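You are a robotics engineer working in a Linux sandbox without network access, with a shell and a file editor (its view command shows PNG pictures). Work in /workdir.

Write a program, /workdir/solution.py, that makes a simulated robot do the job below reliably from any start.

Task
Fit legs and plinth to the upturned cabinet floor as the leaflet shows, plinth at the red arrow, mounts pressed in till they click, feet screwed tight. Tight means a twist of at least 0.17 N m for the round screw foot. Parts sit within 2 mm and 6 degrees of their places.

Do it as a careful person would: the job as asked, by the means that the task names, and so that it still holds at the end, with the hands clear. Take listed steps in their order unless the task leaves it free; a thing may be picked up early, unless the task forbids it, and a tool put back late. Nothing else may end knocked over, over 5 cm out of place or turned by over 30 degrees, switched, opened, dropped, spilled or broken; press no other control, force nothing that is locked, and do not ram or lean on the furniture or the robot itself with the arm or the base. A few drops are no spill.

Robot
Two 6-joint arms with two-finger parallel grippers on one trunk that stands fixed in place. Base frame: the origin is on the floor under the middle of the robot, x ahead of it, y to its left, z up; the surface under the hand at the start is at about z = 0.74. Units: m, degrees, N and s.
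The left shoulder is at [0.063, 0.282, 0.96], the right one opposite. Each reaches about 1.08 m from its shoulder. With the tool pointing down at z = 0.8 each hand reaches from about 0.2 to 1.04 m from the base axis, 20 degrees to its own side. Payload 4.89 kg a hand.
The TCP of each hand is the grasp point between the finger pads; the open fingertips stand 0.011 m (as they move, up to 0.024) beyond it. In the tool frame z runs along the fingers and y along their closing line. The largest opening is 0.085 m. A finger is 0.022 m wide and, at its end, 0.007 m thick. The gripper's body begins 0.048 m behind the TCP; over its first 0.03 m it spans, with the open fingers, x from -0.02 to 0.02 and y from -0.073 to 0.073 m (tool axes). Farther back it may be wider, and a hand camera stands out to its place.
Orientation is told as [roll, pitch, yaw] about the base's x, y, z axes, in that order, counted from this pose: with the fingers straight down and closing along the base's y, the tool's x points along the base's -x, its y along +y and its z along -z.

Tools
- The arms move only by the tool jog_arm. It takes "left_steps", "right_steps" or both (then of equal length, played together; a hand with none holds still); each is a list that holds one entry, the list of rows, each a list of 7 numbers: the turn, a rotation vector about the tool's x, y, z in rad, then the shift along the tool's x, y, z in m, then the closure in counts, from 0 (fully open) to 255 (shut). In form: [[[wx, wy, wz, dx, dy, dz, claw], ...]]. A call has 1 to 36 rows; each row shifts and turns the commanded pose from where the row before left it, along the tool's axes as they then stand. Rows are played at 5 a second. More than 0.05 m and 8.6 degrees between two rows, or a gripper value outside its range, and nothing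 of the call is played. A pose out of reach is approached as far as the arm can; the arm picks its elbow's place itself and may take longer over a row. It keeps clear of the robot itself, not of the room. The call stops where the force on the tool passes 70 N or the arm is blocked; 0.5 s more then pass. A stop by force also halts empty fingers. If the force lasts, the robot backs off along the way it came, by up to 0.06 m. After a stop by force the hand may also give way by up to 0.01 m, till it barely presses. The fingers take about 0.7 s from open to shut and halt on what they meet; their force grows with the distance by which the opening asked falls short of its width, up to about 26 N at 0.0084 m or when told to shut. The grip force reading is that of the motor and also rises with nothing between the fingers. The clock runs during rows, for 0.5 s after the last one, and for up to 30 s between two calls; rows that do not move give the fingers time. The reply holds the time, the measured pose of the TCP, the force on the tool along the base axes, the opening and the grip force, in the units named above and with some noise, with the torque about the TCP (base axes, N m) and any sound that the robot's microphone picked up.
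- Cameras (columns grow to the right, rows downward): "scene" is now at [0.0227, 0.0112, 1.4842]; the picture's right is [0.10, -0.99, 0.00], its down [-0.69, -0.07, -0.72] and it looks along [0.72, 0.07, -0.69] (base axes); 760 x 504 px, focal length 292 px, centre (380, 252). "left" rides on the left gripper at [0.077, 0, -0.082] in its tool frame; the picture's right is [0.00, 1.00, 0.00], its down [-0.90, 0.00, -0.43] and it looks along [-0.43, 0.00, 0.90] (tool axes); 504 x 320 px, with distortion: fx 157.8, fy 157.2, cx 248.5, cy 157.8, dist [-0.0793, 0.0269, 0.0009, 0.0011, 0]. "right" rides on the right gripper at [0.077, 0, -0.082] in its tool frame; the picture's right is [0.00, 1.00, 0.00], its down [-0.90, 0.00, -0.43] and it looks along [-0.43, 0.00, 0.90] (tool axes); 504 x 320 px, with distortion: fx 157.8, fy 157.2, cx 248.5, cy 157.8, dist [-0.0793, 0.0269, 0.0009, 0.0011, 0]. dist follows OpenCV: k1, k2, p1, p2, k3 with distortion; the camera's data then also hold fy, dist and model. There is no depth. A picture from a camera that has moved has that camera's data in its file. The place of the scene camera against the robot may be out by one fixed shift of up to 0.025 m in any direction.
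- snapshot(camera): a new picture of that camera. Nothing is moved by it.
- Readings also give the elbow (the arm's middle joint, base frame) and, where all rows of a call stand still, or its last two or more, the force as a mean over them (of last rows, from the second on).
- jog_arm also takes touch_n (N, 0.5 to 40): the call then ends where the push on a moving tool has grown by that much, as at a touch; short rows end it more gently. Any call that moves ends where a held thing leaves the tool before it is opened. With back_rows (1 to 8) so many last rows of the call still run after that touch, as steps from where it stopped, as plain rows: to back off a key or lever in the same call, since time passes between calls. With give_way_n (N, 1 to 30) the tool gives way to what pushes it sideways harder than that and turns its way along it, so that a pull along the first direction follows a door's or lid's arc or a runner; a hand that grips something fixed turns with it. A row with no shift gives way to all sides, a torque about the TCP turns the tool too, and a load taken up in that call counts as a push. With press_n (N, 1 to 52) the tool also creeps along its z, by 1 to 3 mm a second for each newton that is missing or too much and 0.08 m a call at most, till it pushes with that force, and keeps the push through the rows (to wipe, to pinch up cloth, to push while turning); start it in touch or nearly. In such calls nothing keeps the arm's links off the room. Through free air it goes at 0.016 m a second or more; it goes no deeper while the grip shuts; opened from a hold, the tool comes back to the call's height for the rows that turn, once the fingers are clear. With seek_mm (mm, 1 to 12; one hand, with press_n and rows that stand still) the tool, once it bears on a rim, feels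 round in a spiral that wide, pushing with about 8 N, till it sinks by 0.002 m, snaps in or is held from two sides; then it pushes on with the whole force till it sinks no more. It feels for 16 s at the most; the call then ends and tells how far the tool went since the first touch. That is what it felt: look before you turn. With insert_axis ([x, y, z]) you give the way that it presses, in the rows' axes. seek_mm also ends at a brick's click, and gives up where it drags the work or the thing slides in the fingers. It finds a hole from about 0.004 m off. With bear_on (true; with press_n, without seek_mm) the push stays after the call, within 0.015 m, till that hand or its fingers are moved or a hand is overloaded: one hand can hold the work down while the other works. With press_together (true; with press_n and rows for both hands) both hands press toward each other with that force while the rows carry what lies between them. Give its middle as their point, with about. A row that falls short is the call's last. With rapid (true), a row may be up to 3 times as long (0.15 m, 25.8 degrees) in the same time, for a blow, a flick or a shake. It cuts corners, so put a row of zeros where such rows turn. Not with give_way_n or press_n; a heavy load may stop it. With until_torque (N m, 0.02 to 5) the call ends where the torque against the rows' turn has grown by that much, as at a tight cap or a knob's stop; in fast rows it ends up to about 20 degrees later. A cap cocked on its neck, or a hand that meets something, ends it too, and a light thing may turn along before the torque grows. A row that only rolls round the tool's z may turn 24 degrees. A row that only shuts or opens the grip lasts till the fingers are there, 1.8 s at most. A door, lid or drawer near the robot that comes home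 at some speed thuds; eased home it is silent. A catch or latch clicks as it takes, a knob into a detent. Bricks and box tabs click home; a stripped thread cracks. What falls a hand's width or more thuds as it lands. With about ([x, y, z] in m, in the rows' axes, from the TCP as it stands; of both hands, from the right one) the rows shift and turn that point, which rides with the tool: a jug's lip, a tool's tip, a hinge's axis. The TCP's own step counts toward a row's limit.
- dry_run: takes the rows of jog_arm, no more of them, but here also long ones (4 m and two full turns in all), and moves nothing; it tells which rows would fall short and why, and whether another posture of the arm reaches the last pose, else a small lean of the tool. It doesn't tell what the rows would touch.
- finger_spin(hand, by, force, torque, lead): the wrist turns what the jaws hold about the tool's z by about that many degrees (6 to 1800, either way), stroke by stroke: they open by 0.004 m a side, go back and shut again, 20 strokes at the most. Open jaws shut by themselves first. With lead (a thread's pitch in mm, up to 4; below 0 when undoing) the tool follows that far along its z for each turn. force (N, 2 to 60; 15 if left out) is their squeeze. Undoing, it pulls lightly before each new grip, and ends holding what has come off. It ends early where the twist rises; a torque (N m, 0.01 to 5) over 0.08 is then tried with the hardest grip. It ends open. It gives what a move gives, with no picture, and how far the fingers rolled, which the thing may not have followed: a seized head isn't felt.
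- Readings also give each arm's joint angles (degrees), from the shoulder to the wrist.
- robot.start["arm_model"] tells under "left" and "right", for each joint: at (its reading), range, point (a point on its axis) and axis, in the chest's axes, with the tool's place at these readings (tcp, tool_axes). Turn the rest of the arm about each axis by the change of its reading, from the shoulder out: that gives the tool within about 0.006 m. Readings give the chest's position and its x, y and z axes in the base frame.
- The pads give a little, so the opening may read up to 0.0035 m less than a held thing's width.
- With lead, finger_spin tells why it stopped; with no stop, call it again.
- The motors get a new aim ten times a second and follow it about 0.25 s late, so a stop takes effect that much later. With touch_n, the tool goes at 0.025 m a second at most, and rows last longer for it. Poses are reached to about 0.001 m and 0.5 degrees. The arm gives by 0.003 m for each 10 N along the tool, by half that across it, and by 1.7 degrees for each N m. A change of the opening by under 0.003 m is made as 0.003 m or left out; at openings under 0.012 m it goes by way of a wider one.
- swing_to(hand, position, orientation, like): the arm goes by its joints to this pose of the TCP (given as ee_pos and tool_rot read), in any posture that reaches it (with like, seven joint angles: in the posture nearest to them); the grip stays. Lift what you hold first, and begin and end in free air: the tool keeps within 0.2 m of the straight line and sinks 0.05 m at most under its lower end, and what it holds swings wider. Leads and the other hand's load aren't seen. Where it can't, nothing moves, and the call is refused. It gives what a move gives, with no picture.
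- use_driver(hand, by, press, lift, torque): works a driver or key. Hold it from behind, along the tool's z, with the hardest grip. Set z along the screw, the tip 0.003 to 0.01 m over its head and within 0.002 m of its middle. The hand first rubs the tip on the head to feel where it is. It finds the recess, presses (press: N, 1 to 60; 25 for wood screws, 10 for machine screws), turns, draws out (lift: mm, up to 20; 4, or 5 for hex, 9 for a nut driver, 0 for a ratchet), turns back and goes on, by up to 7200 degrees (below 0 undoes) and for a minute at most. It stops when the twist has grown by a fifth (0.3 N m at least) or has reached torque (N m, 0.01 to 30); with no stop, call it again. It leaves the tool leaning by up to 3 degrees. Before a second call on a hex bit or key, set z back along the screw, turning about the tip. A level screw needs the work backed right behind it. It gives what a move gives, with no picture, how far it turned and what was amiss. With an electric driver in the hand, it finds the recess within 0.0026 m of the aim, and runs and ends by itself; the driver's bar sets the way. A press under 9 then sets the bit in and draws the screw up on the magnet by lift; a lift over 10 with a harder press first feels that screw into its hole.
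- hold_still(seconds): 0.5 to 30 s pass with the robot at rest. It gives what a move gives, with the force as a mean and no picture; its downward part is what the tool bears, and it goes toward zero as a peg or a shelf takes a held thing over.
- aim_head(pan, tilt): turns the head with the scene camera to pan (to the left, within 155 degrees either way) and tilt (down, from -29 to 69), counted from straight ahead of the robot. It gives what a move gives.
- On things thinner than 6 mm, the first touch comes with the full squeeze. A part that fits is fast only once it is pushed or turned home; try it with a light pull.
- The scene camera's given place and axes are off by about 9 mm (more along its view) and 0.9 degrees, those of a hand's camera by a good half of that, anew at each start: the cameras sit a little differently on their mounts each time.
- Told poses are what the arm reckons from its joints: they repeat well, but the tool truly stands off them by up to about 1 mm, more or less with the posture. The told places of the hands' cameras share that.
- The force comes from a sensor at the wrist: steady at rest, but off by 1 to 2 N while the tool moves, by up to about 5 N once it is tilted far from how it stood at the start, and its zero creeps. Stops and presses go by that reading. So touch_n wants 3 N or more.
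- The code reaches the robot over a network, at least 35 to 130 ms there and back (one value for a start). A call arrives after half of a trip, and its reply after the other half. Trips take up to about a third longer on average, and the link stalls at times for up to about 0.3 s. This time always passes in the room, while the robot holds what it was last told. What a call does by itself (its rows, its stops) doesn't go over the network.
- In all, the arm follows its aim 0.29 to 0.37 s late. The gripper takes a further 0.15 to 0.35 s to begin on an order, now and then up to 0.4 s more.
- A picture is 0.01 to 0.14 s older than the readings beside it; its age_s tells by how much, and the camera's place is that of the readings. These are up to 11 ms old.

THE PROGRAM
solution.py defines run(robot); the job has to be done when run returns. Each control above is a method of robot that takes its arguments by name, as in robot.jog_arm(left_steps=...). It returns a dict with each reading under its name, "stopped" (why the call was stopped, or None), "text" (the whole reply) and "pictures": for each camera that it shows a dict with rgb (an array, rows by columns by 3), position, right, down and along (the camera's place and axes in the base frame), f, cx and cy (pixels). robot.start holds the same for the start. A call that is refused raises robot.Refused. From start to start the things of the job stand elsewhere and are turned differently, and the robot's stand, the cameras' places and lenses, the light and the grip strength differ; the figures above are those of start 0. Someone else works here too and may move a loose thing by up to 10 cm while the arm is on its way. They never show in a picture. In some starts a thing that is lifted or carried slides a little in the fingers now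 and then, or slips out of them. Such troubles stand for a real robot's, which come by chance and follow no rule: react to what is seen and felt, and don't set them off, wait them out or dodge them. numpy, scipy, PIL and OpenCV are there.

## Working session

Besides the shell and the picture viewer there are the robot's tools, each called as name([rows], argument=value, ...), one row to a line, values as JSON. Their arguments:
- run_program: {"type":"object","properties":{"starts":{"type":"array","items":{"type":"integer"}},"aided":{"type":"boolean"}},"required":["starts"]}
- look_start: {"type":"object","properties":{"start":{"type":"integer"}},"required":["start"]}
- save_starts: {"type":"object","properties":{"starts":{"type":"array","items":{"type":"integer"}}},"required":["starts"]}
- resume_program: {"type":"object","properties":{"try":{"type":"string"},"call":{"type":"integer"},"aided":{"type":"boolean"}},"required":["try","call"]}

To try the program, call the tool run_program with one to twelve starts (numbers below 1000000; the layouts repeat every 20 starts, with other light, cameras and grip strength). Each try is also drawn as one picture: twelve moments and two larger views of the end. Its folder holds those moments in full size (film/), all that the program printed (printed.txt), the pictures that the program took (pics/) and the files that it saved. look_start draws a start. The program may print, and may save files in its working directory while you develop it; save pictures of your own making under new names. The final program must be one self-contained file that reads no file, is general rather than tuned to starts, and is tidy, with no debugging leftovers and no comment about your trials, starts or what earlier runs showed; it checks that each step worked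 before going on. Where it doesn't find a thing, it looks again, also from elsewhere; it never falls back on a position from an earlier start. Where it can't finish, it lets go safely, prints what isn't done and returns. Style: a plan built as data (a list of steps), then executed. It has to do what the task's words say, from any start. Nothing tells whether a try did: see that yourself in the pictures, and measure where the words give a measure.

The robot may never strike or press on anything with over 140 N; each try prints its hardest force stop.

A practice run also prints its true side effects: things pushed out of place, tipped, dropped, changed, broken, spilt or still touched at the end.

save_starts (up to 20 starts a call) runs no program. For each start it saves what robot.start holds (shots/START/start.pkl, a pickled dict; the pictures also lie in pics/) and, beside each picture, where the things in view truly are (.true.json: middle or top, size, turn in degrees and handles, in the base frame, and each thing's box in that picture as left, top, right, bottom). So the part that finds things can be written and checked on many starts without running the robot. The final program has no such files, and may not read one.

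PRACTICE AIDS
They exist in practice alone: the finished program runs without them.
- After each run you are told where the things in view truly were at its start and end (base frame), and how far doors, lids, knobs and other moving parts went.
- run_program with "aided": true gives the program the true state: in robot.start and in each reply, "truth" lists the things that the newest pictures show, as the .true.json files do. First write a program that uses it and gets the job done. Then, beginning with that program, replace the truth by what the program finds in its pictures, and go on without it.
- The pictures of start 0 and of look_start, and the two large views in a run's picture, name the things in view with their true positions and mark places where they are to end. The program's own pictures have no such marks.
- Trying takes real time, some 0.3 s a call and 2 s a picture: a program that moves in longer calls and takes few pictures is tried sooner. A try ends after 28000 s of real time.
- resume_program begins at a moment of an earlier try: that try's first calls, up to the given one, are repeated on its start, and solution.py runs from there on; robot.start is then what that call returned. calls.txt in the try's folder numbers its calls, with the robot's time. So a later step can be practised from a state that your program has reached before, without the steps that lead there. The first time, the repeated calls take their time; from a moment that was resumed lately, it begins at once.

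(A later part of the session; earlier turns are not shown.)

```bash
cd /workdir && ls && ls dev && wc -l dev/m*.py && cat dev/build.py && cat dev/debug.py
```

```text
all.txt
data
dev
pics
runs
shots
solution.py
start0
__pycache__
base0.py
build.py
cal0.py
col0.py
debug.py
delta1.pkl
dims.py
exp.py
floor0.py
lib.py
look.py
m0_head.py
m1_shapes.py
m2_vision.py
m3_find.py
m4_arm.py
m5_bench.py
m6_grasps.py
m7_job.py
m8_plan.py
mont.py
survey_solution.py
t1.py
t2.py
t_blob.py
t_cal.py
t_det.py
t_ortho.py
t_plan.py
t_sift.py
t_tray.py
   93 dev/m0_head.py
  208 dev/m1_shapes.py
  340 dev/m2_vision.py
  163 dev/m3_find.py
  192 dev/m4_arm.py
  113 dev/m5_bench.py
  134 dev/m6_grasps.py
  482 dev/m7_job.py
   36 dev/m8_plan.py
   12 dev/mont.py
 1773 total
import glob,sys,re
src=''.join(open(f).read().strip('\n')+'\n\n\n' for f in sorted(glob.glob('/workdir/dev/m[0-9]_*.py'))).rstrip('\n')+'\n'
if sys.argv[1]=='debug':
    src+='\nRESUME, LIMIT = %r, %s\n'%(('/workdir/runs/'+sys.argv[2]) if len(sys.argv)>2 else None, sys.argv[3] if len(sys.argv)>3 else 99)+open('/workdir/dev/debug.py').read()
open('/workdir/solution.py','w').write(src); compile(src,'solution.py','exec'); print(src.count('\n'),'lines')

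# ======================= development hooks (not part of the final program)
import pickle, time, traceback, sys
from PIL import Image
np.set_printoptions(suppress=True, linewidth=200, precision=1)
LOG = open('log.txt', 'w', buffering=1); STATE = dict(calls=0, t=0, truth=[], depth=0, pic=0, last={})
def log(*a): print('%4d %6.1f' % (STATE['calls'], STATE['t']), '  ' * STATE['depth'], *a, file=LOG)
def pp(T): return '%s %s' % (np.round(T[:3, 3] * 1e3, 1), np.round(Rotation.from_matrix(T[:3, :3]).as_euler('xyz', degrees=True), 1))
class Spy:
    def __init__(s, robot): s.r = robot; s.start = robot.start; s.Refused = robot.Refused
    def __getattr__(s, name):
        def f(**k):
            STATE['calls'] += 1
            rep = getattr(s.r, name)(**k); STATE['t'] = rep.get('t', STATE['t'])
            if name == 'snapshot': STATE['truth'] = rep.get('truth', [])
            extra = [l for l in rep['text'].split('\n') if not l.startswith(('left_', 'right_', 't:', 'chest', 'head ', 'left joints', 'right joints'))]
            if name != 'snapshot' and extra and not (len(extra) == 1 and ('as much as was asked' in extra[0] or 'torque grew' in extra[0])): log('>>', name, {a: b for a, b in k.items() if 'steps' not in a}, extra)
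            return rep
        return f
def shot(view, parts, tag, w=130):
    c = np.round(view.project(parts[0].middle)); w = 260 if parts[0].shape in (PLINTH, FLOOR) else 180 if parts[0].shape is VENT else w; sc = 390 / w
    if parts[0].shape in (PLINTH, FLOOR): c = np.clip(c, (130, 130), (374, 190))
    x0, y0 = c - w / 2
    im = cv2.warpAffine(view.picture['rgb'], np.array([[sc, 0, -x0 * sc], [0, sc, -y0 * sc]], float), (390, 390), flags=cv2.INTER_CUBIC)
    im = (255 * (im / 255.) ** .75).astype(np.uint8)
    for p, col in zip(parts, ((255, 0, 255), (0, 255, 255))):
        e = visible(p.shape, p.pose, view, [q for q in parts if q is not p])[0]
        for q in (view.project(apply(p.pose, p.shape.points[e])) - (x0, y0)) * sc: cv2.circle(im, (int(round(q[0])), int(round(q[1]))), 1, col, -1)
    im = im[::-1, ::-1].copy(); cv2.putText(im, '%d %s' % (STATE['calls'], tag), (3, 16), 0, .55, (255, 255, 0), 2)
    Image.fromarray(im).save('dbg_%04d_%s.jpg' % (STATE['calls'], tag.split()[0]), quality=88)
def true_of(part):
    T = [t for t in STATE['truth'] if t['name'].endswith(part.shape.name)]
    if not T: return ''
    t = min(T, key=lambda t: norm(part.middle - t['centre']))
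    return 'err %s tilt %.0f/%s yaw %.0f/%s' % ((part.middle - t['centre']) * 1e3, angle(part.pose[:3, 2], UP), t.get('tilt'), heading(part.pose), t.get('yaw'))
def hook(cls, name, before=None, after=None):
    f = getattr(cls, name)
    def g(self, *a, **k):
        ctx = before(self, *a, **k) if before else None
        STATE['depth'] += 1
        try: r = f(self, *a, **k)
        except Trouble as e:
            if not getattr(e, 'told', 0): log('!!', name, e); e.told = 1
            raise
        finally: STATE['depth'] -= 1
        if after: after(self, r, ctx, *a, **k)
        return r
    setattr(cls, name, g)
_match, _look = match, Arm.look
def match(shape, pose, views, others=()):
    s = _match(shape, pose, views, others); STATE['last'] = dict(part=Part(shape, pose, s), views=views); return s
def look(self):
    STATE['view'] = _look(self); return STATE['view']
Arm.look = look
def dump(job):
    S = dict(arms=[{k: v for k, v in vars(a).items() if k not in ('robot', 'part')} | dict(held=a.part and (a.part.shape.name, a.part.score)) for a in job.arms],
             floor=job.bench.floor.pose, boards=[(p.shape.name if p.shape is LEAFLET else TRAYS.index(p.shape), p.pose) for p in job.bench.boards],
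             loose=[(p.shape.name, p.pose, p.score) for p in job.bench.loose], fitted=[(p.shape.name, p.pose) for p in job.bench.fitted], t=STATE['t'])
    pickle.dump(S, open('state_%04d.pkl' % STATE['calls'], 'wb'))
def restore(robot, path):
    S = pickle.load(open(path, 'rb')); SH = {s.shape.name: s.shape for s in PLAN} | dict(leaflet=LEAFLET) | dict(enumerate(TRAYS))
    job = Job.__new__(Job); job.robot, job.plan, job.doubt, job.rng, job.setbacks = robot, PLAN, None, np.random.default_rng(0), 0
    job.arms = []
    for d in S['arms']:
        a = Arm.__new__(Arm); vars(a).update(d); a.robot = robot; a.part = d['held'] and Part(SH[d['held'][0]], np.eye(4), d['held'][1]); job.arms.append(a)
    b = job.bench = Bench(job.arms, S['floor']); b.boards = [Part(SH[n], p) for n, p in S['boards']]
    b.loose = [Part(SH[n], p, s) for n, p, s in S['loose']]; b.fitted = [Part(SH[n], p) for n, p in S['fitted']]
    STATE['calls'] = int(path[-8:-4]); return job
def fmt(a): return 'F %s T %s gap %.1f' % (a.force, np.array2string(a.torque, precision=2), a.gap * 1e3)
hook(Job, 'fit', lambda s, step, seats: (dump(s), log('FIT', step.shape.name, len(seats), 'setbacks', s.setbacks)))
hook(Job, 'update', None, lambda s, r, c, regions: log('update', [(p.shape.name, round(float(p.score), 2), *map(int, p.middle[:2] * 1e3)) for p in s.bench.loose], 'missing', [m.name for m in s.missing()]))
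hook(Job, 'take_stock', None, lambda s, r, c: log('stock', pp(s.bench.floor.pose), [(pp(a.bias @ s.bench.floor.pose), a.offset[:3] * 1e3) for a in s.arms], [(round(float(p.score), 2), pp(p.pose)) for p in s.bench.boards]))
hook(Job, 'choose', None, lambda s, r, c, *a: log('choose', r[2].side, pp(r[0].pose), '%.2f' % r[0].score, r[1]))
hook(Job, 'inspect', lambda s, arm, part: part.pose, lambda s, r, c, arm, part: (log('inspect %.2f' % part.score, pp(part.pose), 'moved %.1f' % (norm(apply(c, part.shape.middle) - part.middle) * 1e3), true_of(part)), shot(r[-1], [part], 'inspect')))
hook(Job, 'best_grasp', None, lambda s, r, c, arm, part, *a: log('grasp', pp(GRASPS[part.shape].tools[r[0]] @ DOWN), 'tool', pp(r[1] @ DOWN), 'gap %.0f' % (r[2] * 1e3)))
hook(Job, 'take', lambda s, arm, tool, w: log('take, last match %.2f' % STATE['last']['part'].score, true_of(STATE['last']['part'])), lambda s, r, c, arm, tool, w: log('took', pp(inv(tool) @ arm.pose), fmt(arm), 'want %.1f' % (w * 1e3)))
hook(Job, 'check_grip', lambda s, arm, *a: arm.grip, lambda s, r, c, arm, *a: (log('grip %.2f' % arm.part.score, pp(placed(arm.grip @ inv(c), apply(arm.grip, arm.part.shape.middle) - apply(c, arm.part.shape.middle))), 'gap %.1f' % (arm.gap * 1e3), true_of(Part(arm.part.shape, arm.pose @ arm.grip))), shot(r, [Part(arm.part.shape, arm.pose @ arm.grip)], 'grip')))
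hook(Job, 'sight_seat', None, lambda s, r, c, arm, step, goal, view: (log('seat %.2f' % STATE['last']['part'].score, (r - arm.bias @ goal)[:3, 3] * 1e3, 'yaw %.1f' % heading(r @ inv(arm.bias @ goal)), 'tool', arm.side, pp(arm.pose @ DOWN)), shot(view, [STATE['last']['part'], Part(step.shape, arm.pose @ arm.grip)], 'seat')))
hook(Job, 'insert', lambda s, arm, step, target: STATE.update(target=target), lambda s, r, c, *a: (log('inserted %.1f' % (r * 1e3)), STATE.pop('target')))
hook(Arm, 'push', None, lambda a, r, c, way, force, *x: (r or a.part and 'target' in STATE) and log('push', way * 1e3, force, 'short %.1f' % (r * 1e3), fmt(a), pp(inv(STATE['target']) @ a.pose @ a.grip) if a.part and 'target' in STATE else ''))
hook(Job, 'measure', None, lambda s, r, c, arm, part, target, *a: (log('measure %.2f' % r.score, pp(inv(target) @ r.pose), true_of(r)), shot(STATE['view'], [r], 'measure')))
hook(Job, 'stroke', lambda s, arm, *a: arm.force, lambda s, r, c, arm, axis, span, to_go: log('stroke span %d to go %.0f turned %.0f' % (span, to_go, r[0]), r[1], 'F0', c, fmt(arm), 'twist %.2f' % arm.twist(axis), 'lean %.0f' % angle(arm.pose[:3, 2], -UP)))
for _n in ('hand_over', 'put_down', 'recover', 'search', 'survey', 'follow_floor', 'screw'): hook(Job, _n, lambda s, *a, _n=_n: log(_n.upper()))
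hook(Bench, 'travel'); hook(Job, 'carry'); hook(Job, 'fetch')
_run = run
def run(robot):
    t0 = time.time(); robot = Spy(robot)
    try:
        if RESUME:
            job = restore(robot, RESUME); n = 0
            for step in PLAN:
                seats = [s for s in step.seats if not any(p.shape is step.shape and norm((p.pose - job.seat_pose(s))[:3, 3]) < .01 for p in job.bench.fitted)]
                while seats and n < LIMIT:
                    seats.remove(job.persist(job.fit, step, seats)); print(step.shape.name, 'fitted'); n += 1
            job.stand_back()
        else: _run(robot)
    except Exception: log(traceback.format_exc()); print(traceback.format_exc()[-700:])
    log('END wall %.0f' % (time.time() - t0))
```

```bash
cd /workdir && cat dev/m0_head.py dev/m1_shapes.py
```

```text
"""Fits mounts, legs, catches, feet, plinth and vent to the upturned cabinet floor.

Poses are 4 x 4 matrices in metres; shapes are given in millimetres.
"""
import collections
import functools
import itertools

import cv2
import numpy as np
from scipy import ndimage
from scipy.optimize import linear_sum_assignment
from scipy.spatial.distance import cdist
from scipy.spatial.transform import Rotation

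cv2.setNumThreads(1)

MM = 0.001
TABLE_Z = 0.74
FLOOR_Z = TABLE_Z + 0.02
UP = np.array([0.0, 0.0, 1.0])
norm = np.linalg.norm
inv = np.linalg.inv


class Trouble(Exception):
    """A step did not work out."""


# ---------------------------------------------------------------- geometry

def shift(x=0.0, y=0.0, z=0.0):
    T = np.eye(4)
    T[:3, 3] = x, y, z
    return T


def twist(rotvec):
    T = np.eye(4)
    T[:3, :3] = cv2.Rodrigues(np.asarray(rotvec, float))[0]
    return T


def turn(axis, degrees):
    return twist(np.eye(3)["xyz".index(axis)] * np.radians(degrees))


def rotvec_of(T):
    return Rotation.from_matrix(T[:3, :3]).as_rotvec()


def apply(T, points):
    return points @ T[:3, :3].T + T[:3, 3]


def placed(T, position):
    """The orientation of T at another position."""
    T = T.copy()
    T[:3, 3] = position
    return T


def unit(v):
    return v / (norm(v, axis=-1, keepdims=True) + 1e-12)


def angle(a, b):
    return np.degrees(np.arccos(np.clip(unit(a) @ unit(b), -1, 1)))


def apart(A, B):
    """Distance in metres and angle in degrees between two poses."""
    cosine = ((A[:3, :3] * B[:3, :3]).sum() - 1) / 2
    return norm(A[:3, 3] - B[:3, 3]), np.degrees(np.arccos(np.clip(cosine, -1, 1)))


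def between(A, B, fraction):
    T = A @ twist(rotvec_of(inv(A) @ B) * fraction)
    return placed(T, A[:3, 3] + (B[:3, 3] - A[:3, 3]) * fraction)


def lifted(poses, height):
    return shift(z=height) @ poses


def backed(tools, distance):
    """The tool poses drawn back along their fingers."""
    return tools @ shift(z=-distance)


def heading(T):
    return np.degrees(np.arctan2(T[1, 0], T[0, 0]))


# ------------------------------------------------------------------ shapes

DARK, GREY, ORANGE, GREEN, WHITE, WOOD, SHINY = range(7)


class Solid:
    """A convex piece, square or round: rings (z, half x[, half y]) stacked about a point (x, y).

    A hole is only a dark patch with a rim, on the level of its last ring.
    """

    def __init__(self, tone, rings, sides=4, at=(0, 0), hole=False, pose=np.eye(4)):
        self.tone, self.hole, self.round = tone, hole, sides > 4
        z, rx, ry = np.array([(r[0], r[1], r[-1]) for r in rings]).T * MM
        around = (np.arange(sides) + 0.5) * 2 * np.pi / sides
        grow = 2 / (1 + np.cos(np.pi / sides)) if self.round else np.sqrt(2)
        self.frame = pose @ shift(at[0] * MM, at[1] * MM, (z[0] + z[-1]) / 2)
        self.half = np.array([rx.max(), ry.max(), (z[-1] - z[0]) / 2])
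        V = apply(self.frame, np.dstack([np.outer(rx, grow * np.cos(around)), np.outer(ry, grow * np.sin(around)),
                                         np.outer(z - (z[0] + z[-1]) / 2, np.ones(sides))]))
        W = np.roll(V, -1, 1)
        walls = unit(np.cross(unit(W - V)[:-1], unit(V[1:] - V[:-1])))
        lid = np.tile(pose[:3, 2], (1, sides, 1))
        faces = np.concatenate([-lid, walls, lid])
        self.corners = V.reshape(-1, 3)
        self.normals = np.vstack([walls.reshape(-1, 3), -lid[0, 0], lid[0, 0]])
        self.offsets = (self.corners @ self.normals.T).max(0)
        if hole:
            self.edges = np.stack([V[-1], W[-1], lid[0], lid[0]], 1)
        else:
            self.edges = np.vstack([np.stack([V, W, faces[:-1], faces[1:]], 2).reshape(-1, 4, 3),
                                    np.stack([V[:-1], V[1:], np.roll(walls, 1, 1), walls], 2).reshape(-1, 4, 3)])

    def holds(self, points):
        return (points @ self.normals.T < self.offsets).all(1)

    def distance(self, points):
        """Signed distance of points from the box or cylinder round this piece."""
        q = np.abs((points - self.frame[:3, 3]) @ self.frame[:3, :3])
        if self.round:
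            q[..., 0], q[..., 1] = np.hypot(q[..., 0], q[..., 1]), -1
        q -= self.half
        return norm(np.maximum(q, 0), axis=-1) + np.minimum(q.max(-1), 0)

    def crossings(self, points, rays):
        """Where the lines through the points enter and leave this piece, in lengths of their rays."""
        slope = rays @ self.normals.T + 1e-15
        t = (self.offsets - points @ self.normals.T) / slope
        return np.where(slope < 0, t, -np.inf).max(1), np.where(slope > 0, t, np.inf).min(1)

    def skin(self, pitch, rng):
        """Points spread over the surface, with their normals."""
        x, y, z = self.half
        count = int(8 * (x * y + y * z + z * x) / pitch ** 2) + 12
        rays = (unit(rng.normal(size=(count, 3))) * self.half) @ self.frame[:3, :3].T
        reach = (self.offsets - self.normals @ self.frame[:3, 3]) / np.maximum(rays @ self.normals.T, 1e-12)
        return self.frame[:3, 3] + rays * reach.min(1)[:, None], self.normals[reach.argmin(1)]


def box(tone, xs, ys, zs, **more):
    half = (abs(xs[1] - xs[0]) / 2, abs(ys[1] - ys[0]) / 2)
    return Solid(tone, [(zs[0], *half), (zs[1], *half)], at=(np.mean(xs), np.mean(ys)), **more)


def square_ring(tone, at, outer, inner, zs):
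    (x, y), (ox, oy), (ix, iy) = at, outer, inner
    return ([box(tone, (x - ox, x + ox), (y + s * iy, y + s * oy), zs) for s in (1, -1)]
            + [box(tone, (x + s * ix, x + s * ox), (y - iy, y + iy), zs) for s in (1, -1)])


class Shape:
    """A rigid thing: its pieces, sample points on its edges and its surface, and the ways it can rest.

    rests are turns (about x, about y) out of the upright pose; symmetry counts the turns about z that look alike.
    """

    def __init__(self, name, solids, symmetry=1, rests=((0, 0),), pitch=2 * MM):
        self.name, self.symmetry, self.tone = name, symmetry, solids[0].tone
        self.solids = [s for s in solids if not s.hole]
        self.rests = [turn("x", a) @ turn("y", b) for a, b in rests]
        self.corners = np.vstack([s.corners for s in self.solids])
        self.middle = (self.corners.max(0) + self.corners.min(0)) / 2
        self.radius = norm(self.corners - self.middle, axis=1).max()
        self.aspects = {}
        edges, skins, rng = [], [], np.random.default_rng(0)
        for solid in solids:
            others = [s for s in self.solids if s is not solid]
            counts = np.maximum(1, np.round(norm(solid.edges[:, 1] - solid.edges[:, 0], axis=1) / pitch)).astype(int)
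            start, end, n1, n2 = np.repeat(solid.edges, counts, 0).transpose(1, 0, 2)
            points = start + (end - start) * np.concatenate([(np.arange(c) + 0.5) / c for c in counts])[:, None]
            keep = np.ones(len(points), bool)
            for other, side in itertools.product(others, (0.3 * MM, -0.3 * MM)):
                if other.tone == solid.tone and not solid.hole:
                    keep &= ~other.holds(points + side * unit(n1 - n2))
            sharp = ((n1 * n2).sum(1) < 0.5) | solid.hole
            edges.append([a[keep] for a in (points, unit(end - start), n1, n2, sharp, keep * solid.tone)])
            points, normals = solid.skin(2 * pitch, rng)
            keep = normals @ solid.frame[:3, 2] > 0.9 if solid.hole else np.ones(len(points), bool)
            for other in solids:
                if other is not solid and not solid.hole:
                    keep &= ~other.holds(points + normals * (-0.2 * MM if other.hole else 0.2 * MM))
            skins.append([a[keep] for a in (points, normals, keep * solid.tone)])
        self.points, self.tangents, self.n1, self.n2, self.sharp, self.edge_tones = map(np.concatenate, zip(*edges))
        self.skin, self.skin_normals, self.skin_tones = map(np.concatenate, zip(*skins))

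    def distance(self, points):
        return np.min([s.distance(points) for s in self.solids], 0)

    def blocking(self, points, eye):
        """For each point: whether this shape lies before it, and whether behind it, as seen from eye."""
        before, behind = np.zeros((2, len(points)), bool)
        for solid in self.solids:
            enter, leave = solid.crossings(points, eye - points)
            before |= (enter < leave) & (leave > 0.002) & (enter < 1)
            behind |= (enter < leave) & (leave <= 0.002)
        return before, behind

    def aspect(self, eye):
        """What shows from eye: edge samples, which of them lie on the outline, and surface samples."""
        rays = eye - self.points
        front1, front2 = (rays * self.n1).sum(1) > 0, (rays * self.n2).sum(1) > 0
        edges = np.flatnonzero((front1 ^ front2) | (front1 & self.sharp))
        skin = np.flatnonzero((unit(eye - self.skin) * self.skin_normals).sum(1) > 0.2)
        probes = np.vstack([self.points[edges] + 0.1 * MM * (self.n1 + self.n2)[edges],
                            self.skin[skin] + 0.2 * MM * self.skin_normals[skin]])
        before, behind = self.blocking(probes, eye)
        outline = (front1 ^ front2)[edges] & ~behind[:len(edges)]
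        return edges[~before[:len(edges)]], outline[~before[:len(edges)]], skin[~before[len(edges):]]

    def rough_aspect(self, eye):
        """A few samples of the aspect from about that direction, always equally many."""
        key = tuple(np.round(unit(eye - self.middle) * 4.5).astype(int))
        if key not in self.aspects:
            edges, outline, skin = self.aspect(self.middle + unit(np.array(key) + 0.01) * 0.3)
            self.aspects[key] = [a[np.linspace(0, len(a) - 1, n).astype(int)]
                                 for a, n in ((edges, 48), (edges[outline], 16), (skin, 20))]
        return self.aspects[key]

    def alike(self, pose):
        """The poses that look the same as this one."""
        return [pose @ turn("z", 360 * k / self.symmetry) for k in range(self.symmetry)]


# The floor's origin is the middle of its upper face; its arrow points along -y.
SITES = [(x, y) for y in (-78, 92) for x in (-98, 98)]
HOLES = np.array([(x + dx, y, 0) for x, y in SITES for dx in (-18, 18)]) * MM
FLOOR = Shape("floor", [
    box(WHITE, (-140, 140), (-140, 140), (-20, 0)),
    *[Solid(DARK, [(-1, 4.9), (0, 4.9)], 20, hole[:2] / MM, hole=True) for hole in HOLES],
], pitch=8 * MM)

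MOUNT = Shape("mount", [
    box(GREY, (-27.8, 27.8), (-22.9, 22.9), (0.4, 3.4)),
    Solid(GREY, [(3, 21.4), (24.8, 21.4)], 32),
    Solid(DARK, [(24, 12.3), (24.8, 12.3)], hole=True),
    *[Solid(GREY, [(-11.8, 3.7), (-10.3, 4.8), (1, 4.8)], 10, (x, 0)) for x in (-18, 18)],
], 2, [(0, 0), (28, 0), (53, 0), (96, 0), (0, 15), (0, 29), (15, 15), (-15, 15), (0, 100), (180, 0), (140, 0)])

LEG = Shape("leg", [
    Solid(DARK, [(-19.8, 9.9), (-16.8, 12), (1, 12)]),
    box(DARK, (-16.7, 16.7), (-16.7, 16.7), (0, 22)),
    Solid(DARK, [(21, 13.9), (58, 13.9), (61, 12.1)]),
    Solid(DARK, [(60, 9.1), (61, 9.1)], 24, hole=True),
], 4, [(0, 0), (90, 0), (78, 0), (102, 0), (180, 0)])

CATCH = Shape("catch", [
    *square_ring(ORANGE, (0, 0), (19.3, 19.3), (14.2, 14.2), (0, 15.8)),
    box(ORANGE, (-5.2, 5.2), (-36, -19), (0.1, 14.4)),
    box(ORANGE, (-10.9, 10.9), (-39.4, -35.4), (0, 14)),
], 1, [(0, 0), (14, 0), (-14, 0), (0, 18), (0, -18), (0, 90), (0, -90), (-90, 0)])

FOOT = Shape("foot", [
    Solid(DARK, [(0.3, 25.4), (11.4, 25.4)], 32),
    Solid(DARK, [(-24, 7), (-22, 8.6), (1, 8.6)], 16),
], 36, [(0, 0), (28, 0), (53, 0), (75, 0), (100, 0), (180, 0)])

PLINTH = Shape("plinth", [
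    box(GREEN, (-139.6, 139.6), (-8, 8), (0, 54)),
    *[box(GREEN, (s * 58.4, s * 139.6), (-8, 8), (54, 97.8)) for s in (1, -1)],
    *[box(DARK, (x + a, x + b), (8, 16.8), (z, 71.6))
      for x in (-98, 98) for a, b, z in ((-16.9, -5.7, 42), (5.7, 16.9, 42), (-5.7, 5.7, 66))],
], 1, [(0, 0), (90, 0), (-97, 0)], 3 * MM)

VENT = Shape("vent", [
    box(DARK, (-58, 58), (-8.5, 8.5), (0, 44)),
    *[box(SHINY, (-64.8, 64.8), (s * 8.5, s * 10.9), (-6, 44)) for s in (1, -1)],
], 2, [(0, 0), (90, 0), (180, 0)], 3 * MM)


def tray(half_y, legs, feet, mounts, pad, pins):
    """A tray with the nests that its parts come in; its origin is the middle of its upper face."""
    solids = [box(WOOD, (-137.5, 137.5), (-half_y, half_y), (-9, 0)), Solid(WOOD, [(0, 13), (5, 13)], at=pad)]
    solids += [Solid(WOOD, [(0, 3, 7), (10, 3, 7)], at=at) for at in pins]
    for spots, (x, y), height in ((legs, (20.3, 20.3), 19.3), (feet, (18, 18), 23), (mounts, (14, 32), 11.3)):
        for at in spots:
            solids += [Solid(WOOD, [(0, x, y), (height, x, y)], at=at),
                       Solid(DARK, [(height - 1, x - 8, y - 8), (height, x - 8, y - 8)], at=at, hole=True)]
    return Shape("tray", solids, pitch=5 * MM)


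TRAYS = [tray(139.5, [(96, 108), (0, -96)], [(0, 98), (0, 4)], [(-98, 100), (-98, 8)], (-90, -90),
              itertools.product((83, 113), (8, -87))),
         tray(145, [(0, 120), (0, 52)], [(0, -26), (0, -112)], [(-98, -10), (-98, -104)], (-90, 90),
              itertools.product((86, 110), (60, -60)))]

# The leaflet's origin is the middle of its lower edge; it leans back toward +x.
LEAFLET = Shape("leaflet", [box(WHITE, (0, 2), (-210, 210), (0, 290), pose=turn("y", 20))], pitch=8 * MM)
```

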